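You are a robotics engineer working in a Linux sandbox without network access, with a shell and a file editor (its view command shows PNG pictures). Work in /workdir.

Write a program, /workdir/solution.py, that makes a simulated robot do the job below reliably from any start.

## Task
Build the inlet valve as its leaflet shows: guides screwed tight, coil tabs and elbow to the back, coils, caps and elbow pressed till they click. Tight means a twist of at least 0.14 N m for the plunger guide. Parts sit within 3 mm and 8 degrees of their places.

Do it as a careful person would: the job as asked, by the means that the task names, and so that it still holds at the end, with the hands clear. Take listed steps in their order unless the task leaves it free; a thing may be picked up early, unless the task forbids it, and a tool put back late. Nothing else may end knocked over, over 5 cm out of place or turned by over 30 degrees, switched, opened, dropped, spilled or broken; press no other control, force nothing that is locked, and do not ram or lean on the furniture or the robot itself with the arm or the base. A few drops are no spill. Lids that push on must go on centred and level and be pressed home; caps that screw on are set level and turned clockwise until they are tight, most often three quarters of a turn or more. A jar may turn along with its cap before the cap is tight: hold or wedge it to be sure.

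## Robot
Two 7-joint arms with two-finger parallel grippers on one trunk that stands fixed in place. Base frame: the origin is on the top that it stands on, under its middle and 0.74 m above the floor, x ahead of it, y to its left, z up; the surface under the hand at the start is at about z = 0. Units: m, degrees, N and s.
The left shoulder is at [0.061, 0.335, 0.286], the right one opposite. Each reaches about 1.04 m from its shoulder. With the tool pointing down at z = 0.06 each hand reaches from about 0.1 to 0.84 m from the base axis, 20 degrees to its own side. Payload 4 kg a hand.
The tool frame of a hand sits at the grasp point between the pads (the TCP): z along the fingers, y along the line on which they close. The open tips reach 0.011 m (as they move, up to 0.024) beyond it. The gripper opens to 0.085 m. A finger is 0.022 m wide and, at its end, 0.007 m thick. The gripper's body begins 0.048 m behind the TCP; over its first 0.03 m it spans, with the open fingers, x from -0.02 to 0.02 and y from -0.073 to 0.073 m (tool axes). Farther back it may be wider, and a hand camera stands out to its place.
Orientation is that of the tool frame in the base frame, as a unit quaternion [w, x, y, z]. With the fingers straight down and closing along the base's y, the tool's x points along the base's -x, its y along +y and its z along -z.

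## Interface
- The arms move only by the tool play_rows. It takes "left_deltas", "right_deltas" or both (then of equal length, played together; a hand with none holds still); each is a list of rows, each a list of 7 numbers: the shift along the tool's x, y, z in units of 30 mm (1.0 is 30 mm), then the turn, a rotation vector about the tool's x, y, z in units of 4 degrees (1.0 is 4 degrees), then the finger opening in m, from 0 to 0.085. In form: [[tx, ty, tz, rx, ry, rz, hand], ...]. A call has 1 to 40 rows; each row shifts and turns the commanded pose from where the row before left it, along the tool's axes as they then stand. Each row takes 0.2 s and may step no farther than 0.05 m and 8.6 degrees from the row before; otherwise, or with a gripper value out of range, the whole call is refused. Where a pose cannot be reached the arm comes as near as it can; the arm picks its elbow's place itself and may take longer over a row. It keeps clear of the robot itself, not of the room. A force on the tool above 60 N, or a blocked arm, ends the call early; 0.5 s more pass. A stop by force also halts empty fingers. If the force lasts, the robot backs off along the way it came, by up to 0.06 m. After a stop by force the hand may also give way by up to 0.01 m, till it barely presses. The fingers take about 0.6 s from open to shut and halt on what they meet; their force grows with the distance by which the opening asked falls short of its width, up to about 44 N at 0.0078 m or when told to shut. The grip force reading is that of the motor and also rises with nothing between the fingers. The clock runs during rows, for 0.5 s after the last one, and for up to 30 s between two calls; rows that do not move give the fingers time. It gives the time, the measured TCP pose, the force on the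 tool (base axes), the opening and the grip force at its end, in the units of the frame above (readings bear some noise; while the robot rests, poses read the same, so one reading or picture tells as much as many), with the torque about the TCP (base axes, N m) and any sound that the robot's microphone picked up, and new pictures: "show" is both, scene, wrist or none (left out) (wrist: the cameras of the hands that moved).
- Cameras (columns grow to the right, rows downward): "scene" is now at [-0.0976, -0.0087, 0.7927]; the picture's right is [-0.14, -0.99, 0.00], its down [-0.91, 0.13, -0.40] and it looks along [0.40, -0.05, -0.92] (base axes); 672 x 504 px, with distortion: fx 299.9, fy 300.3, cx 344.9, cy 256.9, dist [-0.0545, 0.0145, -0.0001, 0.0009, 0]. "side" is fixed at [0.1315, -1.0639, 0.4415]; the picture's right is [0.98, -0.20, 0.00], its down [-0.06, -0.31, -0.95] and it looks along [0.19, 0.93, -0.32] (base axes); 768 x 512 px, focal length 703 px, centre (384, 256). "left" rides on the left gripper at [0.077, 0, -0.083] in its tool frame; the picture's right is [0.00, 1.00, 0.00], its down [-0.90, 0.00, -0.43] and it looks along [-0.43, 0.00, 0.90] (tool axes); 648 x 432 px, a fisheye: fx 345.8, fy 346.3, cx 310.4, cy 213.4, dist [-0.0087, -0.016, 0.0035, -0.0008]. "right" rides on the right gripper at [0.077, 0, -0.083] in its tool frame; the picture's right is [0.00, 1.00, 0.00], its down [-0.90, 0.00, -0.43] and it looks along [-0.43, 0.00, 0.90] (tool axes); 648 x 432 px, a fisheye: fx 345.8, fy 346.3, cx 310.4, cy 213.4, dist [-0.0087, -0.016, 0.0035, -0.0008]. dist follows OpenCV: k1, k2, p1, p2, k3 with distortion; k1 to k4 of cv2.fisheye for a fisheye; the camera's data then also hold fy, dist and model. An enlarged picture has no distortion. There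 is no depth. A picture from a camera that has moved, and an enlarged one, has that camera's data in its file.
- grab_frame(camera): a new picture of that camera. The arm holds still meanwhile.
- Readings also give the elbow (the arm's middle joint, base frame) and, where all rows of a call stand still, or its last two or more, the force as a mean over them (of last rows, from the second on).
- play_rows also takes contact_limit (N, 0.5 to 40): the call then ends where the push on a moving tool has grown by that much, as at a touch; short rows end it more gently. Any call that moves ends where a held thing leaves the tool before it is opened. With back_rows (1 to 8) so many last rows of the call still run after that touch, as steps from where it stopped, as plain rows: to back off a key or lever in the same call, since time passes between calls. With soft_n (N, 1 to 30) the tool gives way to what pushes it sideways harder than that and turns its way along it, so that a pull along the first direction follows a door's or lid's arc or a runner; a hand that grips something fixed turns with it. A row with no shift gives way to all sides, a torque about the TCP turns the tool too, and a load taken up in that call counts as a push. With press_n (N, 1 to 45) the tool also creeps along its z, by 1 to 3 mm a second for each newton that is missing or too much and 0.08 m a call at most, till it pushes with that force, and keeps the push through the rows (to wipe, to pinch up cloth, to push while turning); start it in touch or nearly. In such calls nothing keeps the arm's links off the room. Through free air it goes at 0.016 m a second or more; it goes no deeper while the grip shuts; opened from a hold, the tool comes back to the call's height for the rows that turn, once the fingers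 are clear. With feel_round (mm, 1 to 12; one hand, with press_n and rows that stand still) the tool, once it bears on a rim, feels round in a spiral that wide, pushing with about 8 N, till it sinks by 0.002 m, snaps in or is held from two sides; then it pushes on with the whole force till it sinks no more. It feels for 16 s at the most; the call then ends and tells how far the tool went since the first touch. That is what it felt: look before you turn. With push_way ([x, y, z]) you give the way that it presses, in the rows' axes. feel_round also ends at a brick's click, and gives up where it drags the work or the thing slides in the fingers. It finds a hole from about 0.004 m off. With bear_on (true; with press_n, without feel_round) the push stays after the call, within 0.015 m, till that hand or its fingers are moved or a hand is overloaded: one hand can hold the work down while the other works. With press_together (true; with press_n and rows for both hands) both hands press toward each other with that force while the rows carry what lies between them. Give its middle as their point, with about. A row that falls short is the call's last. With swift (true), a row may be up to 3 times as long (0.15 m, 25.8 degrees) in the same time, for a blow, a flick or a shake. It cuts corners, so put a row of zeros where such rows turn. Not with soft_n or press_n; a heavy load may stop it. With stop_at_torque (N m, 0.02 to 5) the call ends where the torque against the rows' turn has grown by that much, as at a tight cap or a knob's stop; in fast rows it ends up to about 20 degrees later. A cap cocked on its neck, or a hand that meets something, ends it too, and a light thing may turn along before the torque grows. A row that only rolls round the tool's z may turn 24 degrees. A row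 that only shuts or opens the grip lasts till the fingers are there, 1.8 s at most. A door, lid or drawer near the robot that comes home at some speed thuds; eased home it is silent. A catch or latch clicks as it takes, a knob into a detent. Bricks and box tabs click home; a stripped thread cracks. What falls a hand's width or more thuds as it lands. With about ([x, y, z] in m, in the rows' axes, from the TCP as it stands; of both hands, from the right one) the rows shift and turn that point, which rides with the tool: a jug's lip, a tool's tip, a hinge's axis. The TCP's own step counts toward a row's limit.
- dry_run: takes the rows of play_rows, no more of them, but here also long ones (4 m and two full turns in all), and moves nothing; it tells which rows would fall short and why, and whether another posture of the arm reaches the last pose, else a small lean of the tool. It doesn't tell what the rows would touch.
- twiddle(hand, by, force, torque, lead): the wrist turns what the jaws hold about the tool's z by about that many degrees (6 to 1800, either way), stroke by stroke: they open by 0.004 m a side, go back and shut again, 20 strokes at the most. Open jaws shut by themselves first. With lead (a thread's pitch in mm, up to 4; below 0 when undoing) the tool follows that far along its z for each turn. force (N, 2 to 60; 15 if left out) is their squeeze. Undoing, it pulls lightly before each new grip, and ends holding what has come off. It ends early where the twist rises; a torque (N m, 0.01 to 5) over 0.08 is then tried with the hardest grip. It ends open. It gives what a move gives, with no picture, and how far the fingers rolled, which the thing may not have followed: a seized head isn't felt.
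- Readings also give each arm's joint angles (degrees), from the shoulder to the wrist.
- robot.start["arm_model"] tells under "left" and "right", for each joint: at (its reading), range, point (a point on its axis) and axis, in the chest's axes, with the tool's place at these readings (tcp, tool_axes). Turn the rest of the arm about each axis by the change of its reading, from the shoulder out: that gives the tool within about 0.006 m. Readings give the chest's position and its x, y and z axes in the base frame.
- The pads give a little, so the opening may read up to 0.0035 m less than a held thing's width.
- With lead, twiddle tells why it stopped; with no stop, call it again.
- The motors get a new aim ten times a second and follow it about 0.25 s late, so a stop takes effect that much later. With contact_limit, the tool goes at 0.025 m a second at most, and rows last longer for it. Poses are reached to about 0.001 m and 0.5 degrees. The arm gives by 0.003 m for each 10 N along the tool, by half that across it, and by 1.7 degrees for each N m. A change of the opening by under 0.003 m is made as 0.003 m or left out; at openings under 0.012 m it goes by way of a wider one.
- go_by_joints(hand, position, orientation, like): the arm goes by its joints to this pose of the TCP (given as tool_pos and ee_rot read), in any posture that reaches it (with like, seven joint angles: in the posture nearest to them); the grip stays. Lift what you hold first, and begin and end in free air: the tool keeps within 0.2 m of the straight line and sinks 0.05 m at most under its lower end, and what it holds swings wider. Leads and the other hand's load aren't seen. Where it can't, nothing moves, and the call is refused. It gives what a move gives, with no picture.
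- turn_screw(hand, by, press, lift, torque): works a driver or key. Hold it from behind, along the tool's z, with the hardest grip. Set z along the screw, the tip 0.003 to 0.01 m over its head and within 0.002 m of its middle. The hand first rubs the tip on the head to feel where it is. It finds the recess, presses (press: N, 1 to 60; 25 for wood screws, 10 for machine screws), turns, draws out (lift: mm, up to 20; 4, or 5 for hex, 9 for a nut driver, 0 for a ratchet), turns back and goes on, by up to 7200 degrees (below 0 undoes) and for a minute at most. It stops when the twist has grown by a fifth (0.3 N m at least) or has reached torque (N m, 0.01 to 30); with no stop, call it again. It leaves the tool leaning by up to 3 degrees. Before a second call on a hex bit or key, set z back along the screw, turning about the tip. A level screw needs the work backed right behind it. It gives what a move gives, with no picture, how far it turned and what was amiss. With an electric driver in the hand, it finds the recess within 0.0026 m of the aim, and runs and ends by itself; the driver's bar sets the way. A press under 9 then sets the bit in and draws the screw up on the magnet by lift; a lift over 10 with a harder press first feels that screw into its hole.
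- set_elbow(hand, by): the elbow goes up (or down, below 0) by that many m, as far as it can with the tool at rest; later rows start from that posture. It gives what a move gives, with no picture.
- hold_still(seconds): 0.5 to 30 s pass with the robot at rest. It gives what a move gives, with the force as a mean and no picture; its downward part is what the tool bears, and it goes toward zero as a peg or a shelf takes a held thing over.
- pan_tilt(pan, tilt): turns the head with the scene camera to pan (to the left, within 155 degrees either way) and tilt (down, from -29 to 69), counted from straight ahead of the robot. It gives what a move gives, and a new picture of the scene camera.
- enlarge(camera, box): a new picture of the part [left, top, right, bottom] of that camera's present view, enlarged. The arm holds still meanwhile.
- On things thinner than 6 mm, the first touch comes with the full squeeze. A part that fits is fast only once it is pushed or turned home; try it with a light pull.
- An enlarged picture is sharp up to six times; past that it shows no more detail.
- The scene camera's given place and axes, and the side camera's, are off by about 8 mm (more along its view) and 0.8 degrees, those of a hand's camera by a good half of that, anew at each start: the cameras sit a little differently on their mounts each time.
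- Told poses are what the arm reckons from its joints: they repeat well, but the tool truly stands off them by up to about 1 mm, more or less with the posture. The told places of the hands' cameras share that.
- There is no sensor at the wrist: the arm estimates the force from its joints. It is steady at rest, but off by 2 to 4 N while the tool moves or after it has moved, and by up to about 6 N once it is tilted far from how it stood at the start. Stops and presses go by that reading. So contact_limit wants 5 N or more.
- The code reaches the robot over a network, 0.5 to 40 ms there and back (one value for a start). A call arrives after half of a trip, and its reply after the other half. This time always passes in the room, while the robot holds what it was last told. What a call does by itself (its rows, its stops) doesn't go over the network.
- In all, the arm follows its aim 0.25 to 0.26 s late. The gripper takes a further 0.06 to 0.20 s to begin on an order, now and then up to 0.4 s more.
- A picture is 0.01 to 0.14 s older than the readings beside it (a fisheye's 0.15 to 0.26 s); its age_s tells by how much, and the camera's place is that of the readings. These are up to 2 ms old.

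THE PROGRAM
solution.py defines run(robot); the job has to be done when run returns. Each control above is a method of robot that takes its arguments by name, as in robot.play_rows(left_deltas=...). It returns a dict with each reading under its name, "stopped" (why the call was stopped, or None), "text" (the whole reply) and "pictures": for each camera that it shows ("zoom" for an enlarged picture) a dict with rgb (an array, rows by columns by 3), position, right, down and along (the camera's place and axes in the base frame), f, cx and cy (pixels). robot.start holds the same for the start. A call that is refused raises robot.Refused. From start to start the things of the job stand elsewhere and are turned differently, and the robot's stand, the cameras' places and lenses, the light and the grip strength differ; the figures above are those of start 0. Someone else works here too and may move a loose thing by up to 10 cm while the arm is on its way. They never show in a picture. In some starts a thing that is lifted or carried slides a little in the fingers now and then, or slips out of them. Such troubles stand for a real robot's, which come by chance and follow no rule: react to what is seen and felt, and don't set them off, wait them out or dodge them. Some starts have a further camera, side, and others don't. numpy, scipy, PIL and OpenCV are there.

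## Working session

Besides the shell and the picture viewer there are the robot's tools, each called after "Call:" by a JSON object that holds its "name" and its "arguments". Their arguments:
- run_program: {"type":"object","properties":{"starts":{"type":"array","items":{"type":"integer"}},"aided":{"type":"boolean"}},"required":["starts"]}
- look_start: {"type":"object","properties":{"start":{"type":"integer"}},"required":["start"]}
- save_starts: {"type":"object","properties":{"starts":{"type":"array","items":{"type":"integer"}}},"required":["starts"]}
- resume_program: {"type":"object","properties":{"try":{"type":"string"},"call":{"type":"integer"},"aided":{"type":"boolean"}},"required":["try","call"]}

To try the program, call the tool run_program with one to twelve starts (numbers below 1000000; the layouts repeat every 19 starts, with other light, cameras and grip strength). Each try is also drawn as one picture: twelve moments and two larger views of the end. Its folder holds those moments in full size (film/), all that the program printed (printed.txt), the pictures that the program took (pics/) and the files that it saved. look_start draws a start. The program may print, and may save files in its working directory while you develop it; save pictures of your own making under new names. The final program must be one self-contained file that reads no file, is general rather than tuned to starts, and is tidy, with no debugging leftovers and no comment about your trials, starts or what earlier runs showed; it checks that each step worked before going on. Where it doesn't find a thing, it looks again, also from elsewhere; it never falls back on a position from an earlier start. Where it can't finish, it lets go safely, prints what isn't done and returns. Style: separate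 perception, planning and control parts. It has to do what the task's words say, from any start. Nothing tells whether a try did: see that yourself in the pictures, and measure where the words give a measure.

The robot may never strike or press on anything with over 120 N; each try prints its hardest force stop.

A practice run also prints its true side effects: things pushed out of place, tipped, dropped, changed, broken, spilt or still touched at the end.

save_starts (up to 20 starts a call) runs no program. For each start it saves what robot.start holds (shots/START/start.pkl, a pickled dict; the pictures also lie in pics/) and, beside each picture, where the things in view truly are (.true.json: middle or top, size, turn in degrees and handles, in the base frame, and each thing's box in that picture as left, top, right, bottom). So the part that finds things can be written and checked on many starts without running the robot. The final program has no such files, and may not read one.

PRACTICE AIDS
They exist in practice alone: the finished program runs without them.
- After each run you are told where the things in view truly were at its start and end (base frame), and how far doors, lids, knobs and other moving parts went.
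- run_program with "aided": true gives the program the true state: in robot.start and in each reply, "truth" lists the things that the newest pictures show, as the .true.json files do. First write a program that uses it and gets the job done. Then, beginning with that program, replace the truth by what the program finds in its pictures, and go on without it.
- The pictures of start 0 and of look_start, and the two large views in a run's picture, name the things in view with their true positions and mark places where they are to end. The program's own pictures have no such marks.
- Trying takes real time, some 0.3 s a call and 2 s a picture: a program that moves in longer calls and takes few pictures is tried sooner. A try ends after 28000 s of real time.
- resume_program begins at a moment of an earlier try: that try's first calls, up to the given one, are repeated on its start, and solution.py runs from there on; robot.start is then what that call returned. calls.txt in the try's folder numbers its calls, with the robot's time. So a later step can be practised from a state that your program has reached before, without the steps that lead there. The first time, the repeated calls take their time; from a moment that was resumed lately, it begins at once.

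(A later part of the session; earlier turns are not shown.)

```bash
cd /workdir; cat src/g_control.py src/h_scouting.py src/f_planning.py
```

```text
# ======================================================================================
# Control: moving an arm, gripping and taking pictures
# ======================================================================================

class Arm:
    """One arm with its hand and camera. Both arms share the dict of the latest readings."""

    def __init__(self, robot, side, readings):
        self.robot, self.side, self.readings = robot, side, readings
        chest = frame(np.array(readings["chest axes"]).T, readings["chest position"])
        self.kinematics = Kinematics(robot.start["arm_model"][side], chest)
        self.lens = robot.start["pictures"][side]
        self.mounting = np.eye(4)
        self.opening = FULL_OPENING
        self.parked = False
        self.grey = None        # the board's tone in the latest picture that showed it
        self.sounds = []
        self.held_width = 0.0
        self.load = None        # the Thing in the fingers, with its pose in the tool frame

    def call(self, control, **arguments):
        try:
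            reply = getattr(self.robot, control)(**arguments)
        except self.robot.Refused as refusal:
            raise Setback(f"{control} was refused: {refusal}") from None
        self.readings.update(reply)
        if reply.get("heard"):
            self.sounds.append(str(reply["heard"]))
        return reply

    def reading(self, name):
        return np.array(self.readings[f"{self.side}_{name}"])

    @property
    def pose(self):
        return frame(Rotation.from_quat(np.roll(self.reading("ee_rot"), -1)).as_matrix(), self.reading("tool_pos"))

    @property
    def joints(self):
        return self.reading("joint angles")

    @property
    def gap(self):
        return self.opening if self.load is None else self.held_width

    @property
    def cloud(self):
        return hand_cloud(self.gap, self.load)

    def play(self, moves, **options):
        """Plays steps (three shifts and a rotation vector each) until they end or a call stops."""
        scale = np.repeat([30 * MM, np.radians(4)], 3)
        rows = [[*map(float, move / scale), float(self.opening)] for move in moves]
        for first in range(0, len(rows), 40):
            reply = self.call("play_rows", **{f"{self.side}_deltas": rows[first:first + 40]}, **options)
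            if reply["stopped"]:
                break
        return reply

    def follow(self, poses, stride=45 * MM, **options):
        way = [self.pose] + stepped([self.pose, *poses], stride, 8)
        return self.play([move_between(a, b) for a, b in zip(way, way[1:])] + [np.zeros(6)], **options)

    def stay(self, rows, **options):
        return self.play(np.zeros((rows, 6)), **options)

    def is_at(self, pose, distance=3 * MM, angle=2.0):
        return np.all(np.less(apart(self.pose, pose), (distance, angle)))

    def travel(self, bench, goal):
        """Goes to a pose in free air."""
        self.parked = False
        for leg in route(self, bench, goal):
            if len(leg) == 1 and self.is_at(leg[0], 1 * MM, 0.5):
                continue
            for part in np.array_split(np.array(leg), 1 + len(leg) // 14):
                stopped = self.follow(part)["stopped"]
                if stopped:
                    raise Setback(f"the {self.side} arm was stopped on its way: {stopped}")
                self.raise_elbow()
            if not self.is_at(leg[-1], 5 * MM, 3):
                self.follow(leg[-1:])
            if not self.is_at(leg[-1], 5 * MM, 3):
                self.unwind(leg[-1])

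    def raise_elbow(self):
        lift = self.kinematics.postures(self.pose)[0, 1]
        highest = self.kinematics.shoulder[2] + self.kinematics.upper * np.cos(np.radians(lift))
        if self.reading("elbow")[2] < highest - 15 * MM:
            self.call("set_elbow", hand=self.side, by=0.3)

    def unwind(self, goal):
        """Goes by the joints, to a posture with the elbow up and room in the wrist."""
        postures = self.kinematics.postures(goal)
        like = postures[np.argmin(self.kinematics.awkwardness(postures))] * self.kinematics.signs
        self.call("go_by_joints", hand=self.side, position=goal[:3, 3].tolist(), like=like.tolist(),
                  orientation=np.roll(Rotation.from_matrix(goal[:3, :3]).as_quat(), 1).tolist())
        if not self.is_at(goal, 5 * MM, 3):
            raise Setback(f"the {self.side} arm fell short of its goal")

    def resting_pose(self):
        roll = np.clip(self.joints[6] * self.kinematics.signs[6], -100, 100)
        return self.kinematics.pose(np.array([25 * OUTWARD[self.side], 0, 0, 75, 0, 100, roll]))

    def settle(self, goal):
        """Makes a short move, and then good what it fell short by."""
        for _ in range(3):
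            if self.is_at(goal, 0.3 * MM, 0.4):
                break
            stopped = self.follow([goal])["stopped"]
            if stopped:
                raise Setback(f"the {self.side} hand was stopped: {stopped}")
        if not self.is_at(goal, 1.5 * MM, 1.5):
            raise Setback(f"the {self.side} hand fell short of its goal")

    def lower(self, goal, slowly=6 * MM):
        """Goes to a pose, the last of the way slowly, unless it touches something; tells how far above it is."""
        near = raised(goal, np.clip(self.pose[2, 3] - goal[2, 3], 0, slowly))
        way = [self.pose, *stepped([self.pose, near], 5 * MM, 2), *stepped([near, goal], 1.5 * MM, 2)]
        self.play([move_between(a, b) for a, b in zip(way, way[1:])], contact_limit=7)
        return self.pose[2, 3] - goal[2, 3]

    def rise(self, height):
        return self.follow([raised(self.pose, height)], 15 * MM)

    def press(self, force, rows=8, **options):
        """Pushes straight down."""
        return self.stay(rows, press_n=force, push_way=(-self.pose[2, :3]).tolist(), **options)

    def grip(self, opening):
        self.opening = float(np.clip(opening, 0, FULL_OPENING))
        self.stay(2)
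        return float(self.reading("width"))

    def let_go(self, opening):
        self.load = None
        self.grip(opening)

    def picture(self, bench, target, radius):
        """An enlarged view of a ball round the target."""
        sight = carry(inverse(self.pose @ CAMERA_ON_TOOL @ self.mounting), target)
        focal, size = self.lens["f"], np.array(self.lens["rgb"].shape[1::-1])
        middle = (self.lens["cx"], self.lens["cy"]) + focal * unit(sight[:2]) * np.radians(angle_between(sight, UP))
        half = int(np.clip(focal * np.arctan(radius / np.linalg.norm(sight)), 54, size.min() / 2 - 1))
        middle = np.clip(np.rint(middle), half, size - half).astype(int)
        reply = self.call("enlarge", camera=self.side, box=[*map(int, middle - half), *map(int, middle + half)])
        view = View(reply["pictures"]["zoom"], self.pose, self.mounting)
        view.blinds = [(hand_shape(round(self.gap / MM))[0], self.pose)]
        tone = board_grey(view, bench)
        view.grey = self.grey = tone if tone is not None else self.grey if self.grey is not None else np.full(3, 4.5)
        return view


class Scout:
    """Takes the hand cameras where they are needed, and keeps the bench up to date."""

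    def __init__(self, robot):
        readings = dict(robot.start)
        self.robot = robot
        self.arms = [Arm(robot, side, readings) for side in OUTWARD]
        self.bench = None
        self.fitted = ()        # the steps whose parts are in the valve

    def use(self, arm):
        """Parks the other arm."""
        for other in self.arms:
            if other is not arm and not other.parked:
                other.travel(self.bench, other.resting_pose())
                other.parked = True
        return arm

    def look(self, target, distance, slant, radius, earlier=(), arms=None):
        """A view of a ball round the target, from another side than the earlier views."""
        eyes = [view.eye for view in earlier]
        options = [(arm, *vantage(arm, self.bench, target, distance, slant, eyes)) for arm in arms or self.arms]
        arm, pose, cost = min(options, key=lambda option: option[2] + option[0].parked)
        if not np.isfinite(cost):
            raise Setback("no camera can be brought to look there")
        self.use(arm).travel(self.bench, pose)
        return arm.picture(self.bench, target, radius)

    def look_round(self, target, distance, slants, radius, arms=None):
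        views = []
        for slant in slants:
            views.append(self.look(target, distance, slant, radius, views, arms))
        return views

    def get_bearings(self):
        """Finds the board, the valve and the loose things, and calibrates both hand cameras on the way."""
        for arm in self.arms:
            arm.unwind(arm.resting_pose())
            arm.parked = True
        self.bench, views = Bench(self.seek_board()), []
        for arm in self.arms:
            if self.bench.valve is None:
                self.seek_valve([arm])
            valve_views = self.look_round(self.bench.valve.middle, 0.24, (15, 35, 35), 0.085, [arm])
            arm.mounting, self.bench.valve = calibrate(valve_views, self.bench.valve)
            if self.bench.valve.support < 0.4:
                self.bench.valve = None
                raise Setback(f"the {arm.side} camera could not be calibrated")
            views += self.sweep(0, [OUTWARD[arm.side]], [arm])
        board = find_board(views, 4 * MM)
        self.bench.board = refine_board(self.bench.board if board is None else board, views)
        self.take_stock(views)

    def seek_board(self):
        picture = self.robot.start["pictures"]["scene"]
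        for pan, tilt in ((0, 66), (-20, 60), (20, 60), (0, 50)):
            board = find_board([View(picture)], 5 * MM)
            if board is not None:
                return board
            picture = self.arms[0].call("pan_tilt", pan=pan, tilt=tilt)["pictures"]["scene"]
        raise Setback("the board is not to be seen")

    def seek_valve(self, arms=None):
        for x, y in itertools.product((-0.04, 0.04), (0, 0.18, -0.18)):
            target = carry(self.bench.board, np.array([x, y, 0.03]))
            valve = find_valve(Clues(self.look(target, 0.33, 15, 0.17, arms=arms)), valve_with(self.fitted), target)
            if valve:
                self.bench.valve = valve
                return
        raise Setback("the valve is not to be seen")

    def sweep(self, count, sides=(1, -1), arms=None):
        """Views that cover the board and the table before it; each count looks from other places."""
        xs, ys = ((-0.16, 0.04), (0.285, 0.095)) if count == 0 else ((-0.22, -0.08, 0.07), (0.4, 0.24, 0.08))
        views = []
        for side in sides:
            for row, y in enumerate(ys[::side]):
                for x in xs[::(-1) ** row]:
                    target = carry(self.bench.board, np.array([x, side * y, 0.015]))
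                    with contextlib.suppress(Setback):
                        views.append(self.look(target, 0.34 if count == 0 else 0.28, (15, 35, 10)[count % 3],
                                               0.15 if count == 0 else 0.12, arms=arms))
        return views

    def wanting(self, kind):
        """How many more of a kind the leaflet needs than are known."""
        needed = sum(step.kind is kind and step not in self.fitted for step in LEAFLET)
        return needed - sum(thing.kind is kind for thing in self.bench.loose)

    def note(self, things):
        """Puts things on the bench in place of any that were thought to be there."""
        for thing in sorted(things, key=lambda thing: -thing.merit):
            replaced = [other for other in self.bench.loose if other.clashes(thing)]
            alike = sum(other.kind is thing.kind for other in replaced)
            if thing.sure or (self.wanting(thing.kind) + alike > 0 and len(replaced) == alike):
                self.bench.loose = self.bench.without(*replaced).loose + [thing]

    def take_stock(self, views):
        """Notes what is plain in the views, and looks closely at what might be a missing part."""
        seen = best_of([thing for view in views for thing in glimpse(view, self.bench)])
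        self.note([thing for thing in seen if thing.sure])
        hints = sorted((thing for thing in seen if not thing.sure), key=lambda thing: -thing.support * thing.share)
        for hint in hints:
            if any(self.wanting(kind) > 0 for kind in LOOSE_KINDS if kind.colour == hint.kind.colour):
                if not any(hint.clashes(thing) for thing in self.bench.loose):
                    with contextlib.suppress(Setback):
                        self.inspect(hint.middle)

    def inspect(self, place, doubted=None):
        """Looks closely at a place, and returns what is there; a doubted thing has to show up anew."""
        found = study(self.look_round(place, 0.2, (25, 35), 0.07), self.bench)
        self.bench = self.bench.without(doubted)
        self.note(found)
        return [thing for thing in found if thing in self.bench.loose]

    def search(self, kind, near, count):
        """Looks for a missing part: first round a place, then everywhere."""
        if near is not None:
            self.take_stock(self.look_round(np.array([*near[:2], 0.02]), 0.3, (15, 30), 0.15))
        if not any(thing.kind is kind for thing in self.bench.loose):
            views = self.sweep(count)
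            self.bench.loose = [thing for thing in self.bench.loose if thing.kind in HOLDERS]
            self.take_stock(views)

    def track_valve(self, views):
        valve = follow_valve(self.bench.valve, views)
        if valve is None:
            raise Setback("the valve is not where it was")
        self.bench.valve = valve
        return valve

    def view_valve(self, target, slants):
        """Views of a spot on the valve (in its frame), which is sought anew if it has moved."""
        for seek in (False, True):
            if seek:
                self.seek_valve()
            views = self.look_round(carry(self.bench.valve.pose, target), 0.2, slants, 0.07)
            with contextlib.suppress(Setback):
                self.track_valve(views)
                return views
        raise Setback("the valve cannot be made out")

    def set_fitted(self, steps):
        self.fitted = tuple(step for step in LEAFLET if step in steps)
        self.bench.valve.kind = valve_with(self.fitted)

    def others(self, step):
        return tuple(other for other in self.fitted if other is not step)


@functools.lru_cache(maxsize=None)
def bare_hand(opening_mm):
    return Cloud(hand_shape(opening_mm)[1])


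def hand_cloud(opening, load=None):
    """Points all over the hand, and over the part that it carries (a Thing in the tool frame)."""
    if load is None:
        return bare_hand(round(opening / MM))
    return Cloud(np.vstack([hand_shape(round(opening / MM))[1], carry(load.pose, load.kind.model.skin(3 * MM)[0])]))


def lean(poses):
    """How far the tool points away from straight down."""
    return angle_between(poses[..., :3, 2], -UP)


def camera_place(tool):
    return (tool @ CAMERA_ON_TOOL)[..., :3, 3]


def share_hidden(blinds, target, size, eye):
    around = target + size * np.vstack([np.eye(3), -np.eye(3)[:2], np.zeros(3)]) / 2
    return np.mean(np.any([np.zeros(len(around))] + [
        model.hides(carry(inverse(pose), around), carry(inverse(pose), eye)) for model, pose in blinds], axis=0))


def vantage(arm, bench, target, distance, slant, seen_from=(), size=20 * MM):
    """A tool pose from which the hand camera sees the target beside the fingers, and its cost.

    slant is the wanted angle between the line of sight and the vertical; seen_from lists the
    places of earlier views, which the new one should differ from.
    """
    spot = carry(CAMERA_ON_TOOL, distance * turn("x", 12)[:3, 2])
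    own_slant = angle_between(spot - CAMERA_ON_TOOL[:3, 3], UP)
    headings, slants = (grid.ravel() for grid in np.meshgrid(range(0, 360, 15), slant + np.arange(-24, 25, 12)))
    poses = shifts(target) @ turns("z", headings) @ turns("y", own_slant - slants) @ TOOL_DOWN @ shifts(-spot)
    eyes = camera_place(poses)
    cost = arm.kinematics.strain(poses) + np.abs(slants - slant) / 20
    cost += angle_between(poses[:, :3, 0], arm.pose[:3, 0]) / 200
    for eye in seen_from:
        cost += 3 * ramp(angle_between(eyes - target, eye - target), 40, 0)
    cost[arm.cloud.clearance(poses, bench.obstacles(arm.side)) < 12 * MM] = np.inf
    tried, blinds = np.argsort(cost)[:16], bench.blinds(target, size)
    cost = cost[tried] + [3 * share_hidden(blinds, target, size, eye) for eye in eyes[tried]]
    return poses[tried[cost.argmin()]], cost.min()


def route(arm, bench, goal):
    """The legs of a way to the goal: straight if that is short and free, else up, across and down."""
    start, obstacles, cloud = arm.pose, bench.obstacles(arm.side), arm.cloud
    way = np.array(arm.kinematics.way(start, arm.joints, goal))
    margin = min(12 * MM, cloud.clearance(np.array([start, goal]), obstacles).min() - 1 * MM)
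    short = np.all(np.less(apart(start, goal), (30 * MM, 20)))
    for floor in [0.0] * short + list(np.arange(0.06, 0.34, 0.025)):
        rise, *across = [raised(pose, max(floor - cloud.lowest(pose), 0)) for pose in (start, *way)]
        if cloud.clearance(np.array(stepped([rise, *across], 15 * MM, 8)), obstacles).min() >= margin:
            return [[rise], across, [goal]]
    raise Setback("no free way for the hand")


def stepped(poses, stride, swing):
    """The poses after the first, with enough more between them to keep each step small."""
    result = []
    for a, b in zip(poses, poses[1:]):
        distance, angle = apart(a, b)
        count = max(1, int(np.ceil(max(distance / stride, angle / swing))))
        result += [between(a, b, (i + 1) / count) for i in range(count)]
    return result
```

```bash
cd /workdir; cat src/i_handling.py src/j_job.py dev/rec.py dev/sv.py
```

```text
class Fitter:
    """Takes parts, puts them down, sets them in and fastens them. Each method checks its own work."""

    def __init__(self, scout):
        self.scout = scout
        self.random = np.random.default_rng(0)
        self.unrest = 0.0       # how much chance goes into plans, so that a failed one is not repeated
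        self.last_place = None  # where a part was last handled

    @property
    def bench(self):
        return self.scout.bench

    def dice(self, count):
        return self.unrest * self.random.random(count)

    def take(self, plan, original):
        arm, thing = self.scout.use(plan.arm), plan.thing
        self.last_place = thing.middle
        tool = thing.pose @ plan.grip
        top = carry(thing.pose, np.vstack(thing.kind.model.lattices))[:, 2].max()
        height = max(top + 8 * MM - hand_cloud(plan.opening).lowest(tool), 25 * MM)
        arm.opening = plan.opening
        arm.travel(self.bench, raised(tool, height))
        view = arm.picture(self.bench, thing.middle, thing.radius + 20 * MM)
        view = view.behind(*self.bench.blinds(thing.middle, thing.radius))
        seen = fit_thing(thing, [view], (3, 2, 1), SLIDING)
        if seen.support < max(0.22, 0.55 * thing.support) or np.linalg.norm(seen.middle - thing.middle) > 4 * MM:
            raise Setback(f"the {thing.kind.name} is not where it was")
        tool = seen.pose @ plan.grip
        arm.settle(raised(tool, height))
        if arm.lower(tool) > 2.5 * MM:
            raise Setback(f"the hand met something on its way down to the {thing.kind.name}")
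        width = arm.grip(plan.width - (2.5 * MM if thing.kind.delicate else 9 * MM))
        self.bench.loose.remove(original)
        if not -4.5 * MM < width - plan.width < 1.5 * MM:
            arm.let_go(plan.opening)
            raise Setback(f"the fingers did not shut well on the {thing.kind.name}")
        arm.load, arm.held_width = Thing(thing.kind, inverse(plan.grip)), plan.width
        if arm.rise(height)["stopped"]:
            raise Setback(f"the {thing.kind.name} did not come up")

    def track_load(self, arm, view):
        load = follow_load(arm.load, view)
        if load is None:
            raise Setback(f"the {arm.load.kind.name} cannot be made out in the fingers")
        arm.load = load

    def hover(self, plan, goal_for, height, sight):
        """Brings the load over its goal, as pictures show both; returns the tool pose for the goal.

        goal_for() is the load's goal by the latest knowledge, and sight(view) adds to that.
        """
        arm = plan.arm
        tool = goal_for() @ inverse(arm.load.pose)
        for _ in range(4):
            arm.travel(self.bench, raised(tool, height))
            middle = carry(arm.pose, arm.load.middle)
            view = arm.picture(self.bench, middle - height / 2 * UP, 45 * MM + height / 3)
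            self.track_load(arm, view)
            sight(view.behind((arm.load.kind.model, arm.pose @ arm.load.pose)))
            tool = goal_for() @ inverse(arm.load.pose)
            if hand_cloud(plan.width).clearance(tool[None], self.bench.obstacles(arm.side))[0] < -1.5 * MM:
                raise Setback(f"the {arm.load.kind.name} has slid too far in the fingers")
            if arm.is_at(raised(tool, height), 3 * MM, 3):
                arm.settle(raised(tool, height))
                return tool
        raise Setback(f"the {arm.load.kind.name} does not keep still in the fingers")

    def put_down(self, plan):
        arm, kind = plan.arm, plan.thing.kind
        resting = Thing(kind, plan.goal)

        def check_spot(view):
            for thing in glimpse(view, self.bench):
                if thing.sure and np.linalg.norm(thing.middle - resting.middle) < thing.radius + resting.radius + 0.01:
                    self.scout.note([thing])
                    raise Setback(f"something lies where the {kind.name} was to go")

        tool = self.hover(plan, lambda: plan.goal, 25 * MM, check_spot)
        self.last_place = resting.middle
        if arm.lower(raised(tool, -0.5 * MM)) > 4 * MM:
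            raise Setback(f"the {kind.name} met something on its way down")
        arm.let_go(plan.release)
        arm.rise(2 * resting.radius)
        self.bench.loose.append(resting)

    def set_in(self, plan, step):
        arm, spun = plan.arm, inverse(self.bench.valve.pose) @ plan.goal
        self.last_place = plan.goal[:3, 3]
        for _ in range(3):
            tool = self.hover(plan, lambda: self.bench.valve.pose @ spun, step.clear + 8 * MM,
                              lambda view: self.scout.track_valve([view]))
            arm.lower(raised(tool, -1 * MM), step.entry + 4 * MM)
            if arm.pose[2, 3] - tool[2, 3] > step.proud:
                arm.press(9, 4, feel_round=3)
            if self.sits_in(arm, step):
                arm.let_go(plan.release)
                arm.rise(step.kind.height + 5 * MM)
                return
            arm.rise(tool[2, 3] + step.clear + 8 * MM - arm.pose[2, 3])
        raise Setback(f"the {step} does not go in")

    def sits_in(self, arm, step):
        """Whether the part, still in the fingers, is in its place as far as it goes with a light push."""
        view = arm.picture(self.bench, carry(arm.pose, arm.load.middle), 50 * MM)
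        valve = self.scout.track_valve([view.behind((step.kind.model, arm.pose @ arm.load.pose))])
        self.track_load(arm, view.behind(valve.body))
        across, height, tilt, turned = misfit(step, valve, arm.pose @ arm.load.pose)
        return across < 2.5 * MM and height < step.proud + 1.5 * MM and tilt < 7 and turned < 6

    def reach_over(self, step, height, opening, swing=0):
        """Brings upright fingers over a fitted part; returns the arm and its pose with the tips at that height."""
        valve = dataclasses.replace(self.bench.valve, kind=valve_with(self.scout.others(step)))
        arm, index = plan_upright(self.scout.arms, dataclasses.replace(self.bench, valve=valve), step, height, opening,
                                  self.dice, swing)
        above = step.kind.height + step.proud + 8 * MM - height + 5 * MM * (step.kind in COILS.values())
        self.scout.use(arm).opening = opening
        arm.travel(self.bench, raised(upright_poses(valve, step, height, opening)[index], above))
        valve = self.scout.track_valve([arm.picture(self.bench, carry(valve.pose, step.home[:3, 3]), 60 * MM)])
        tool = upright_poses(valve, step, height, opening)[index]
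        arm.settle(raised(tool, above))
        return arm, tool

    def press_home(self, step):
        """Presses on the part's top with the finger tips, ever harder, until it clicks."""
        arm, tool = self.reach_over(step, step.kind.height, step.kind.press_opening)
        arm.sounds.clear()
        if arm.lower(raised(tool, -1 * MM), step.proud + 3 * MM) > step.proud + 3 * MM:
            raise Setback(f"the fingers met the {step} too high up")
        for force in (18, 30, 45):
            if not clicked(arm.sounds):
                arm.press(force)
        if not clicked(arm.sounds):
            arm.follow([raised(arm.pose, -3 * MM)], MM)
        arm.rise(30 * MM)
        if not clicked(arm.sounds):
            raise Setback(f"the {step} did not click")

    def screw_home(self, step):
        """Spins the guide down by its stem."""
        stem = step.kind.holds[0].width
        arm, tool = self.reach_over(step, 34 * MM, stem + 9 * MM, swing=90)
        if arm.lower(tool) > 3 * MM:
            raise Setback(f"the fingers met the {step} on their way down")
        arm.grip(stem - 3 * MM)
        arm.play(np.tile([0, 0, 0, 0, 0, np.radians(7.5)], (12, 1)), press_n=6, stop_at_torque=0.3)
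        for _ in range(5):
            reply = arm.call("twiddle", hand=arm.side, by=1260, force=20, torque=0.15, lead=THREAD_PITCH / MM)
            arm.opening = float(arm.reading("width"))
            if abs(reply["fingers rolled"]) < 60 or arm.pose[2, 3] < tool[2, 3] - 8 * MM:
                break
        arm.grip(stem + 12 * MM)
        arm.rise(40 * MM)

    def tighten(self, step):
        """Turns the guide by its nut until the twist, read as the fingers let go, is well over what is asked."""
        nut = step.kind.holds[1].width
        arm, tool = self.reach_over(step, 7.5 * MM, nut + 8 * MM, swing=20)
        if arm.lower(tool) > 3 * MM:
            raise Setback(f"the fingers met the {step} on their way down")
        twist = 0.0
        for _ in range(8):
            arm.grip(nut - 4 * MM)
            arm.play(np.tile([0, 0, 0, 0, 0, np.radians(1)], (20, 1)), stop_at_torque=0.35)
            held = arm.reading("wrist_torque")[2]
            arm.grip(nut + 8 * MM)
            twist = held - arm.reading("wrist_torque")[2]
            if twist > 1.5 * TIGHT:
                break
            arm.settle(tool)
        arm.rise(60 * MM)
        if twist <= 1.5 * TIGHT:
            raise Setback(f"the {step} is not tight")

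    def clear_hands(self):
        """After a setback: lifts the hands, and lays what they hold on the board."""
        for arm in self.scout.arms:
            if not arm.parked:
                arm.rise(np.clip(0.12 - arm.cloud.lowest(arm.pose), 0, 70 * MM))
            if arm.load:
                self.last_place = carry(arm.pose, arm.load.middle)
                if arm.reading("grasp_force") > 8:
                    self.lay_aside(arm)
                arm.let_go(arm.held_width + 16 * MM)
                arm.rise(np.clip(0.1 - arm.cloud.lowest(arm.pose), 0, 70 * MM))

    def lay_aside(self, arm):
        spots, costs = free_spots(self.bench, Thing(arm.load.kind, arm.pose @ arm.load.pose))
        poses = (shifts(spots + 0.09 * UP)[:, None] @ turns("z", range(0, 360, 30)) @ TOOL_DOWN).reshape(-1, 4, 4)
        costs = np.repeat(costs, 12) + arm.kinematics.strain(poses) + self.dice(len(poses))
        costs[arm.cloud.clearance(raised(poses, -40 * MM), self.bench.obstacles(arm.side)[1:]) < 5 * MM] += 10
        arm.travel(self.bench, poses[costs.argmin()])
        arm.lower(raised(arm.pose, BOARD_TOP + 2 * MM - hand_cloud(arm.gap).lowest(arm.pose)), 45 * MM)
        self.last_place = arm.pose[:3, 3]


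def clicked(sounds):
    return any("snap" in sound or "click" in sound for sound in sounds)


# ======================================================================================
# The job: the leaflet's steps in their order, each checked before the next
# ======================================================================================

class Job:
    ATTEMPTS = 8

    def __init__(self, robot):
        self.scout = Scout(robot)
        self.fitter = Fitter(self.scout)
        self.done = []

    def persist(self, action, *arguments):
        """Repeats an action after each setback, with the hands cleared in between."""
        for attempt in range(self.ATTEMPTS):
            self.fitter.unrest = min(0.6 * attempt, 2.0)
            try:
                return action(attempt, *arguments)
            except Setback as setback:
                print(f"Setback: {setback}.")
                with contextlib.suppress(Setback):
                    if self.scout.bench:
                        self.fitter.clear_hands()
        raise Setback("too many setbacks")

    def run(self):
        self.persist(lambda attempt: self.scout.get_bearings())
        for step in LEAFLET:
            self.persist(self.do, step)
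            self.done.append(step)

    def do(self, attempt, step):
        if attempt:
            self.review(step)
        if step not in self.scout.fitted:
            self.bring(step, attempt)
            self.scout.set_fitted([*self.scout.fitted, step])
        if step.fastening == "click":
            self.fitter.press_home(step)
        elif step.fastening == "screw":
            self.fitter.screw_home(step)
            self.fitter.tighten(step)
        if not self.review(step):
            raise Setback(f"the {step} is not at home")

    def bring(self, step, attempt):
        """Finds a part, moves it until it is handy, and sets it in."""
        scout, fitter = self.scout, self.fitter
        for moves in range(5):
            thing = self.find(step, attempt)
            plan = plan_next(scout.arms, scout.bench, thing, step, fitter.dice, 2 + moves)
            if plan is None:
                raise Setback(f"there is no way to take the {thing.kind.name}")
            fitter.take(plan, thing)
            if plan.final:
                return fitter.set_in(plan, step)
            fitter.put_down(plan)
        raise Setback(f"the {step.kind.name} cannot be made handy")

    def find(self, step, attempt):
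        """A part for the step, freshly seen from close by."""
        scout, kind = self.scout, step.kind
        near = self.fitter.last_place
        for count in range(4):
            known = [thing for thing in scout.bench.loose if thing.kind is kind]
            if known:
                thing = known[-1 - attempt % len(known)]
                near = thing.middle
                found = [other for other in scout.inspect(near, thing) if other.kind is kind]
                if found:
                    return min(found, key=lambda other: np.linalg.norm(other.middle - near))
            scout.search(kind, near, count)
        raise Setback(f"no {kind.name} is to be seen")

    def review(self, step):
        """Looks whether the step's part is in the valve, and tells whether it is at home."""
        scout = self.scout
        views = scout.view_valve(step.home[:3, 3] + step.kind.height / 2 * UP, (30, 35))
        part = seated_part(step, scout.bench.valve, scout.others(step), views)
        across, height, tilt, turned = misfit(step, scout.bench.valve, part.pose)
        there = part.support > 0.3 and part.share > 0.1
        scout.set_fitted([*scout.others(step), *[step] * int(there)])
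        return there and abs(height) < 2 * MM and across < 2 * MM and tilt < 6 and turned < 7

    def finish(self):
        with contextlib.suppress(Setback):
            if self.scout.bench:
                self.fitter.clear_hands()
                self.scout.use(None)
        missing = [str(step) for step in LEAFLET if step not in self.done]
        print("Not done: " + ", ".join(missing) if missing else "The valve is built.")


def run(robot):
    job = Job(robot)
    try:
        job.run()
    except Setback as setback:
        print(f"Giving up: {setback}.")
    finally:
        job.finish()


# ---- development only ----
import pickle, time, traceback
np.set_printoptions(precision=2, suppress=True, linewidth=200)
LOG, TXT, NOW = [], open('log.txt', 'w'), dict(t=0.0, n=0, truth=None)
def say(*a): print('%6.1f %4.0f' % (NOW['t'], time.process_time()), *a, file=TXT, flush=True)
def mm(x): return np.round(np.array(x) * 1000, 1)
def mv(a, b): return (move_between(a, b) * [1e3, 1e3, 1e3, 57.3, 57.3, 57.3]).round(1)
def tell(t): return 'None' if t is None else '%s@%s tilt %.0f hd %.0f sup %.2f sh %.2f' % (t.kind.name, mm(t.middle), t.tilt, heading(t.pose), t.support, t.share)
def wrap(owner, name, after=None, before=None):
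    old = owner[name] if isinstance(owner, dict) else getattr(owner, name)
    def new(*a, **k):
        if before: before(*a, **k)
        r = old(*a, **k)
        if after: after(r, *a, **k)
        return r
    owner.__setitem__(name, new) if isinstance(owner, dict) else setattr(owner, name, new)
def on_call(r, arm, control, **k):
    NOW['t'] = r.get('t', NOW['t']); NOW['n'] += 1; NOW['truth'] = r.get('truth', NOW['truth'])
    opts = {a: b for a, b in k.items() if a not in ('left_deltas', 'right_deltas', 'hand', 'push_way', 'box', 'camera', 'position', 'orientation', 'like')}
    if opts or r.get('stopped') or r.get('heard') or control == 'go_by_joints':
        say('  #%d' % NOW['n'], arm.side[0], control, opts, mm(arm.pose[:3, 3]), 'F', arm.reading('ft_force'), 'Tz', arm.reading('wrist_torque')[2], 'w', mm(arm.reading('width')), 'g', arm.reading('grasp_force'), 'STOP ' + r['stopped'][:70] if r.get('stopped') else '', 'HEARD %s' % r['heard'] if r.get('heard') else '', 'rolled %s' % r['fingers rolled'] if 'fingers rolled' in r else '')
def on_picture(view, arm, bench, target, radius):
    v = dict(view.__dict__); v['rgb'] = cv2.imencode('.jpg', np.ascontiguousarray(view.rgb), [1, 97, cv2.IMWRITE_JPEG_SAMPLING_FACTOR, 0x111111])[1].tobytes(); v['blinds'] = []; del v['slopes']
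    view.index = len(LOG)
    LOG.append(dict(side=arm.side, view=v, truth=arm.readings.get('truth'), gap=arm.gap, target=target, board=bench.board, valve=bench.valve and bench.valve.pose, t=NOW['t'], fitted=[LEAFLET.index(s) for s in NOW['job'].scout.fitted], load=arm.load and (LOOSE_KINDS.index(arm.load.kind), arm.load.pose), fits=[]))
def mark(views, *things):
    for v in views: LOG[v.index]['fits'] += [(LOOSE_KINDS.index(t.kind), t.pose) for t in things if t]
    return 'v%s' % [v.index for v in views]
def true_near(t):
    T = [x for x in NOW['truth'] or [] if t.kind.name.split()[-1] in x['name'] and x['name'] != 'plunger guide' * (t.kind is PLUNGER)]
    x = min(T, key=lambda x: np.linalg.norm(t.middle - x['centre']), default=None)
    return '' if x is None else 'TRUE %s tilt %s yaw %s' % (mm(x['centre']), x['tilt'], x['yaw'])
G = globals()
wrap(Arm, 'call', on_call); wrap(Arm, 'picture', on_picture)
wrap(Arm, 'grip', lambda r, arm, o: say('  grip', mm(o), '->', mm(r), 'g', arm.reading('grasp_force'), 'F', arm.reading('ft_force'), 'Tz', arm.reading('wrist_torque')[2]))
wrap(Job, 'run', before=lambda job: NOW.update(job=job))
wrap(Job, 'do', before=lambda job, a, step: say('=== DO', step, 'attempt', a, 'call', NOW['n']))
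wrap(Setback, '__init__', before=lambda e, m: say('!!! SETBACK', m, 'call', NOW['n']))
wrap(G, 'calibrate', lambda r, views, v: say('calibrate', mv(np.eye(4), r[0]), tell(r[1])))
wrap(G, 'study', lambda r, views, b: say('study', mark(views, *r), '; '.join(tell(t) for t in r if t.kind not in HOLDERS)))
wrap(G, 'glimpse', lambda r, view, b: mark([view], *r))
wrap(Scout, 'take_stock', lambda r, s, v: say('stock', 'wanting', {k.name: s.wanting(k) for k in LOOSE_KINDS if k not in HOLDERS and s.wanting(k)}))
wrap(G, 'plan_next', lambda p, *a: say('plan', p and '%s final %s lean %.0f/%.0f open %s/%s cost %.1f goal %s grip %s' % (p.arm.side, p.final, lean(p.thing.pose @ p.grip), lean(p.goal @ p.grip), mm(p.opening), mm(p.release), p.cost, mm(p.goal[:3, 3]), mm(p.grip[:3, 3])), p and true_near(p.thing)))
wrap(G, 'follow_valve', lambda r, v, views: say('  valve', mark(views), r and mv(v.pose, r.pose)[[0, 1, 2, 5]], r and round(r.support, 2)))
wrap(G, 'follow_load', lambda r, l, view: say('  load', mark([view], r and Thing(r.kind, view.tool @ r.pose)), r and mm(r.middle - l.middle), r and mv(l.pose, r.pose)[3:], r and round(r.support, 2)))
wrap(G, 'misfit', lambda r, *a: say('  misfit', mm(r[:2]), np.round(r[2:], 1)))
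wrap(G, 'seated_part', lambda r, s, v, o, views: say('  seated', mark(views, r), tell(r), true_near(r)))
wrap(G, 'fit_thing', lambda r, t, views, reaches, loose, *a: reaches == (3, 2, 1) and loose is SLIDING and len(views) == 1 and say('  hoverfit', mark(views, r), mm(r.middle - t.middle), round(r.support, 2), 'was', round(t.support, 2)))
real_run = run
def run(robot):
    try: real_run(robot)
    except Exception: say(traceback.format_exc()); raise
    finally: say('END'); pickle.dump(LOG, open('log.pkl', 'wb'))
"""sv.py run i j k ... : montage of logged views with their fits -> pics/a.png"""
import sys; sys.path.insert(0,'dev')
from data import *
L=load(sys.argv[1]); ims=[]; idx=[int(a) for a in sys.argv[2:] if a.isdigit()]
for i in idx:
    l=L[i]; im=bgr(l['view'])
    if '-raw' not in sys.argv:
        for k,p in l['fits']: draw(im,l['view'],LOOSE_KINDS[k].model,p)
    if '-v' in sys.argv: draw(im,l['view'],valve_with(tuple(LEAFLET[k] for k in l['fitted'])).model,l['valve'],(255,0,255))
    cv2.putText(im,str(i),(4,24),0,.9,(0,255,0),2); ims.append(im)
n=min(len(ims),4 if len(ims)<13 else 6); mont(ims,'pics/a.png',n,min(648,1900//n))
```

Call:
{"name": "run_program", "arguments": {"starts": [0,2,5], "aided": true}}

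```text
start 0: the program crashed; ended at 8 s after 3 calls; force stops 0; side effects: none; picture: runs/020_start0/film.png
truly, at the start (base frame, m): valve diaphragm middle [0.273, 0.237, 0.019], turned -95.0 degrees; steel plunger middle [0.16, -0.281, 0.015], turned 48.0 degrees; filter screen middle [0.308, 0.066, 0.021], turned -56.0 degrees; valve diaphragm middle [0.362, -0.375, 0.019], turned 84.0 degrees; steel plunger middle [0.329, 0.266, 0.026], turned -127.0 degrees; filter screen middle [0.308, -0.409, 0.021], turned -177.0 degrees; plunger guide middle [0.119, 0.158, 0.014], turned 165.0 degrees; red coil middle [0.22, -0.393, 0.027], turned 109.0 degrees; red dust cap middle [0.254, 0.081, 0.028], turned 127.0 degrees; plunger guide middle [0.261, -0.227, 0.025], turned -69.0 degrees; blue coil middle [0.328, 0.209, 0.027], turned 95.0 degrees; blue dust cap middle [0.374, -0.148, 0.028], turned -80.0 degrees; outlet elbow middle [0.404, -0.092, 0.02], turned 104.0 degrees; valve leaflet middle [0.62, -0.374, 0.133], turned -89.0 degrees; valve job board middle [0.341, -0.08, 0.017], turned -90.0 degrees; valve body middle [0.271, -0.08, 0.034], turned -90.0 degrees
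truly, at the end (base frame, m): valve diaphragm middle [0.273, 0.237, 0.019], turned -95.0 degrees; steel plunger middle [0.16, -0.281, 0.015], turned 48.0 degrees; filter screen middle [0.308, 0.066, 0.021], turned -56.0 degrees; valve diaphragm middle [0.362, -0.375, 0.019], turned 84.0 degrees; steel plunger middle [0.329, 0.266, 0.026], turned -127.0 degrees; filter screen middle [0.308, -0.409, 0.021], turned -177.0 degrees; plunger guide middle [0.119, 0.158, 0.014], turned 165.0 degrees; red coil middle [0.22, -0.393, 0.027], turned 109.0 degrees; red dust cap middle [0.254, 0.081, 0.028], turned 127.0 degrees; plunger guide middle [0.261, -0.227, 0.025], turned -69.0 degrees; blue coil middle [0.328, 0.209, 0.027], turned 95.0 degrees; blue dust cap middle [0.374, -0.148, 0.028], turned -80.0 degrees; outlet elbow middle [0.404, -0.092, 0.02], turned 104.0 degrees
Traceback (most recent call last):
  File "solution.py", line 2194, in run
    job.run()
    ~~~~~~~^^
  File "solution.py", line 2213, in new
    r = old(*a, **k)
  File "solution.py", line 2124, in run
    self.persist(lambda attempt: self.scout.get_bearings())
    ~~~~~~~~~~~~^^^^^^^^^^^^^^^^^^^^^^^^^^^^^^^^^^^^^^^^^^^
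  File "solution.py", line 2115, in persist
    return action(attempt, *arguments)
  File "solution.py", line 2124, in <lambda>
    self.persist(lambda attempt: self.scout.get_bearings())
                                 ~~~~~~~~~~~~~~~~~~~~~~~^^
  File "solution.py", line 1789, in get_bearings
    self.seek_valve([arm])
    ~~~~~~~~~~~~~~~^^^^^^^
  File "solution.py", line 1812, in seek_valve
    valve = find_valve(Clues(self.look(target, 0.33, 15, 0.17, arms=arms)), valve_with(self.fitted), target)
                             ~~~~~~~~~^^^^^^^^^^^^^^^^^^^^^^^^^^^^^^^^^^^
  File "solution.py", line 1772, in look
    self.use(arm).travel(self.bench, pose)
    ~~~~~~~~~~~~~~~~~~~~^^^^^^^^^^^^^^^^^^
  File "solution.py", line 1666, in travel
    for leg in route(self, bench, goal):
               ~~~~~^^^^^^^^^^^^^^^^^^^
  File "solution.py", line 1336, in route
    for floor in [0.0] * short + list(np.arange(0.06, 0.34, 0.025)):
                 ~~~~~~^~~~~~~
TypeError: can't multiply sequence by non-int of type 'numpy.bool'

During handling of the above exception, another exception occurred:

Traceback (most recent call last):
  File "solution.py", line 2251, in run
    try: real_run(robot)
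         ~~~~~~~~^^^^^^^
  File "solution.py", line 2198, in run
    job.finish()
    ~~~~~~~~~~^^
  File "solution.py", line 2186, in finish
    self.scout.use(None)
    ~~~~~~~~~~~~~~^^^^^^
  File "solution.py", line 1761, in use
    other.travel(self.bench, other.resting_pose())
    ~~~~~~~~~~~~^^^^^^^^^^^^^^^^^^^^^^^^^^^^^^^^^^
  File "solution.py", line 1666, in travel
    for leg in route(self, bench, goal):
               ~~~~~^^^^^^^^^^^^^^^^^^^
  File "solution.py", line 1336, in route
    for floor in [0.0] * short + list(np.arange(0.06, 0.34, 0.025)):
                 ~~~~~~^~~~~~~
TypeError: can't multiply sequence by non-int of type 'numpy.bool'

start 2: the program crashed; ended at 8 s after 3 calls; force stops 0; side effects: none; picture: runs/020_start2/film.png
truly, at the start (base frame, m): valve diaphragm middle [0.137, 0.24, 0.008], turned -95.0 degrees; steel plunger middle [0.149, 0.035, 0.015], turned 160.0 degrees; filter screen middle [0.433, 0.241, 0.021], turned -36.0 degrees; valve diaphragm middle [0.367, -0.092, 0.019], turned -50.0 degrees; steel plunger middle [0.29, 0.403, 0.026], turned -8.0 degrees; filter screen middle [0.335, -0.262, 0.021], turned 90.0 degrees; plunger guide middle [0.161, 0.151, 0.014], turned 113.0 degrees; red coil middle [0.276, -0.059, 0.027], turned -166.0 degrees; red dust cap middle [0.237, 0.211, 0.028], turned -80.0 degrees; plunger guide middle [0.107, -0.136, 0.014], turned 22.0 degrees; blue coil middle [0.432, 0.058, 0.027], turned 117.0 degrees; blue dust cap middle [0.286, -0.178, 0.028], turned -42.0 degrees; outlet elbow middle [0.398, 0.141, 0.02], turned -120.0 degrees; valve leaflet middle [0.62, -0.196, 0.133], turned -90.0 degrees; valve job board middle [0.341, 0.07, 0.017], turned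 -90.0 degrees; valve body middle [0.271, 0.07, 0.034], turned -90.0 degrees
truly, at the end (base frame, m): valve diaphragm middle [0.137, 0.24, 0.008], turned -95.0 degrees; steel plunger middle [0.149, 0.035, 0.015], turned 160.0 degrees; filter screen middle [0.433, 0.241, 0.021], turned -36.0 degrees; valve diaphragm middle [0.367, -0.092, 0.019], turned -50.0 degrees; steel plunger middle [0.29, 0.403, 0.026], turned -8.0 degrees; filter screen middle [0.335, -0.262, 0.021], turned 90.0 degrees; plunger guide middle [0.161, 0.151, 0.014], turned 113.0 degrees; red coil middle [0.276, -0.059, 0.027], turned -166.0 degrees; red dust cap middle [0.237, 0.211, 0.028], turned -80.0 degrees; plunger guide middle [0.107, -0.136, 0.014], turned 22.0 degrees; blue coil middle [0.432, 0.058, 0.027], turned 117.0 degrees; blue dust cap middle [0.286, -0.178, 0.028], turned -42.0 degrees; outlet elbow middle [0.398, 0.141, 0.02], turned -120.0 degrees
Traceback (most recent call last):
  File "solution.py", line 2194, in run
    job.run()
    ~~~~~~~^^
  File "solution.py", line 2213, in new
    r = old(*a, **k)
  File "solution.py", line 2124, in run
    self.persist(lambda attempt: self.scout.get_bearings())
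    ~~~~~~~~~~~~^^^^^^^^^^^^^^^^^^^^^^^^^^^^^^^^^^^^^^^^^^^
  File "solution.py", line 2115, in persist
    return action(attempt, *arguments)
  File "solution.py", line 2124, in <lambda>
    self.persist(lambda attempt: self.scout.get_bearings())
                                 ~~~~~~~~~~~~~~~~~~~~~~~^^
  File "solution.py", line 1789, in get_bearings
    self.seek_valve([arm])
    ~~~~~~~~~~~~~~~^^^^^^^
  File "solution.py", line 1812, in seek_valve
    valve = find_valve(Clues(self.look(target, 0.33, 15, 0.17, arms=arms)), valve_with(self.fitted), target)
                             ~~~~~~~~~^^^^^^^^^^^^^^^^^^^^^^^^^^^^^^^^^^^
  File "solution.py", line 1772, in look
    self.use(arm).travel(self.bench, pose)
    ~~~~~~~~~~~~~~~~~~~~^^^^^^^^^^^^^^^^^^
  File "solution.py", line 1666, in travel
    for leg in route(self, bench, goal):
               ~~~~~^^^^^^^^^^^^^^^^^^^
  File "solution.py", line 1336, in route
    for floor in [0.0] * short + list(np.arange(0.06, 0.34, 0.025)):
                 ~~~~~~^~~~~~~
TypeError: can't multiply sequence by non-int of type 'numpy.bool'

During handling of the above exception, another exception occurred:

Traceback (most recent call last):
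  File "solution.py", line 2251, in run
    try: real_run(robot)
         ~~~~~~~~^^^^^^^
  File "solution.py", line 2198, in run
    job.finish()
    ~~~~~~~~~~^^
  File "solution.py", line 2186, in finish
    self.scout.use(None)
    ~~~~~~~~~~~~~~^^^^^^
  File "solution.py", line 1761, in use
    other.travel(self.bench, other.resting_pose())
    ~~~~~~~~~~~~^^^^^^^^^^^^^^^^^^^^^^^^^^^^^^^^^^
  File "solution.py", line 1666, in travel
    for leg in route(self, bench, goal):
               ~~~~~^^^^^^^^^^^^^^^^^^^
  File "solution.py", line 1336, in route
    for floor in [0.0] * short + list(np.arange(0.06, 0.34, 0.025)):
                 ~~~~~~^~~~~~~
TypeError: can't multiply sequence by non-int of type 'numpy.bool'

start 5: the program crashed; ended at 8 s after 3 calls; force stops 0; side effects: none; picture: runs/020_start5/film.png
truly, at the start (base frame, m): valve diaphragm middle [0.192, -0.206, 0.019], turned 35.0 degrees; steel plunger middle [0.155, -0.209, 0.015], turned 81.0 degrees; filter screen middle [0.399, 0.028, 0.021], turned -121.0 degrees; valve diaphragm middle [0.375, -0.212, 0.019], turned 109.0 degrees; steel plunger middle [0.311, 0.27, 0.026], turned 65.0 degrees; filter screen middle [0.376, -0.31, 0.021], turned -121.0 degrees; plunger guide middle [0.165, 0.014, 0.018], turned -115.0 degrees; red coil middle [0.147, -0.396, 0.016], turned 150.0 degrees; red dust cap middle [0.152, -0.014, 0.017], turned -90.0 degrees; plunger guide middle [0.137, -0.134, 0.014], turned -160.0 degrees; blue coil middle [0.365, 0.203, 0.027], turned 127.0 degrees; blue dust cap middle [0.346, -0.395, 0.028], turned 136.0 degrees; outlet elbow middle [0.374, 0.138, 0.02], turned -44.0 degrees; valve leaflet middle [0.617, -0.347, 0.133], turned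 -92.0 degrees; valve job board middle [0.341, -0.08, 0.017], turned -90.0 degrees; valve body middle [0.271, -0.08, 0.034], turned -90.0 degrees
truly, at the end (base frame, m): valve diaphragm middle [0.192, -0.206, 0.019], turned 35.0 degrees; steel plunger middle [0.155, -0.209, 0.015], turned 81.0 degrees; filter screen middle [0.399, 0.028, 0.021], turned -121.0 degrees; valve diaphragm middle [0.375, -0.212, 0.019], turned 109.0 degrees; steel plunger middle [0.311, 0.27, 0.026], turned 65.0 degrees; filter screen middle [0.376, -0.31, 0.021], turned -121.0 degrees; plunger guide middle [0.165, 0.014, 0.018], turned -115.0 degrees; red coil middle [0.147, -0.396, 0.016], turned 150.0 degrees; red dust cap middle [0.152, -0.014, 0.017], turned -90.0 degrees; plunger guide middle [0.137, -0.134, 0.014], turned -160.0 degrees; blue coil middle [0.365, 0.203, 0.027], turned 127.0 degrees; blue dust cap middle [0.346, -0.395, 0.028], turned 136.0 degrees; outlet elbow middle [0.374, 0.138, 0.02], turned -44.0 degrees
Traceback (most recent call last):
  File "solution.py", line 2194, in run
    job.run()
    ~~~~~~~^^
  File "solution.py", line 2213, in new
    r = old(*a, **k)
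  File "solution.py", line 2124, in run
    self.persist(lambda attempt: self.scout.get_bearings())
    ~~~~~~~~~~~~^^^^^^^^^^^^^^^^^^^^^^^^^^^^^^^^^^^^^^^^^^^
  File "solution.py", line 2115, in persist
    return action(attempt, *arguments)
  File "solution.py", line 2124, in <lambda>
    self.persist(lambda attempt: self.scout.get_bearings())
                                 ~~~~~~~~~~~~~~~~~~~~~~~^^
  File "solution.py", line 1789, in get_bearings
    self.seek_valve([arm])
    ~~~~~~~~~~~~~~~^^^^^^^
  File "solution.py", line 1812, in seek_valve
    valve = find_valve(Clues(self.look(target, 0.33, 15, 0.17, arms=arms)), valve_with(self.fitted), target)
                             ~~~~~~~~~^^^^^^^^^^^^^^^^^^^^^^^^^^^^^^^^^^^
  File "solution.py", line 1772, in look
    self.use(arm).travel(self.bench, pose)
    ~~~~~~~~~~~~~~~~~~~~^^^^^^^^^^^^^^^^^^
  File "solution.py", line 1666, in travel
    for leg in route(self, bench, goal):
               ~~~~~^^^^^^^^^^^^^^^^^^^
  File "solution.py", line 1336, in route
    for floor in [0.0] * short + list(np.arange(0.06, 0.34, 0.025)):
                 ~~~~~~^~~~~~~
TypeError: can't multiply sequence by non-int of type 'numpy.bool'

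During handling of the above exception, another exception occurred:

Traceback (most recent call last):
  File "solution.py", line 2251, in run
    try: real_run(robot)
         ~~~~~~~~^^^^^^^
  File "solution.py", line 2198, in run
    job.finish()
    ~~~~~~~~~~^^
  File "solution.py", line 2186, in finish
    self.scout.use(None)
    ~~~~~~~~~~~~~~^^^^^^
  File "solution.py", line 1761, in use
    other.travel(self.bench, other.resting_pose())
    ~~~~~~~~~~~~^^^^^^^^^^^^^^^^^^^^^^^^^^^^^^^^^^
  File "solution.py", line 1666, in travel
    for leg in route(self, bench, goal):
               ~~~~~^^^^^^^^^^^^^^^^^^^
  File "solution.py", line 1336, in route
    for floor in [0.0] * short + list(np.arange(0.06, 0.34, 0.025)):
                 ~~~~~~^~~~~~~
TypeError: can't multiply sequence by non-int of type 'numpy.bool'
```

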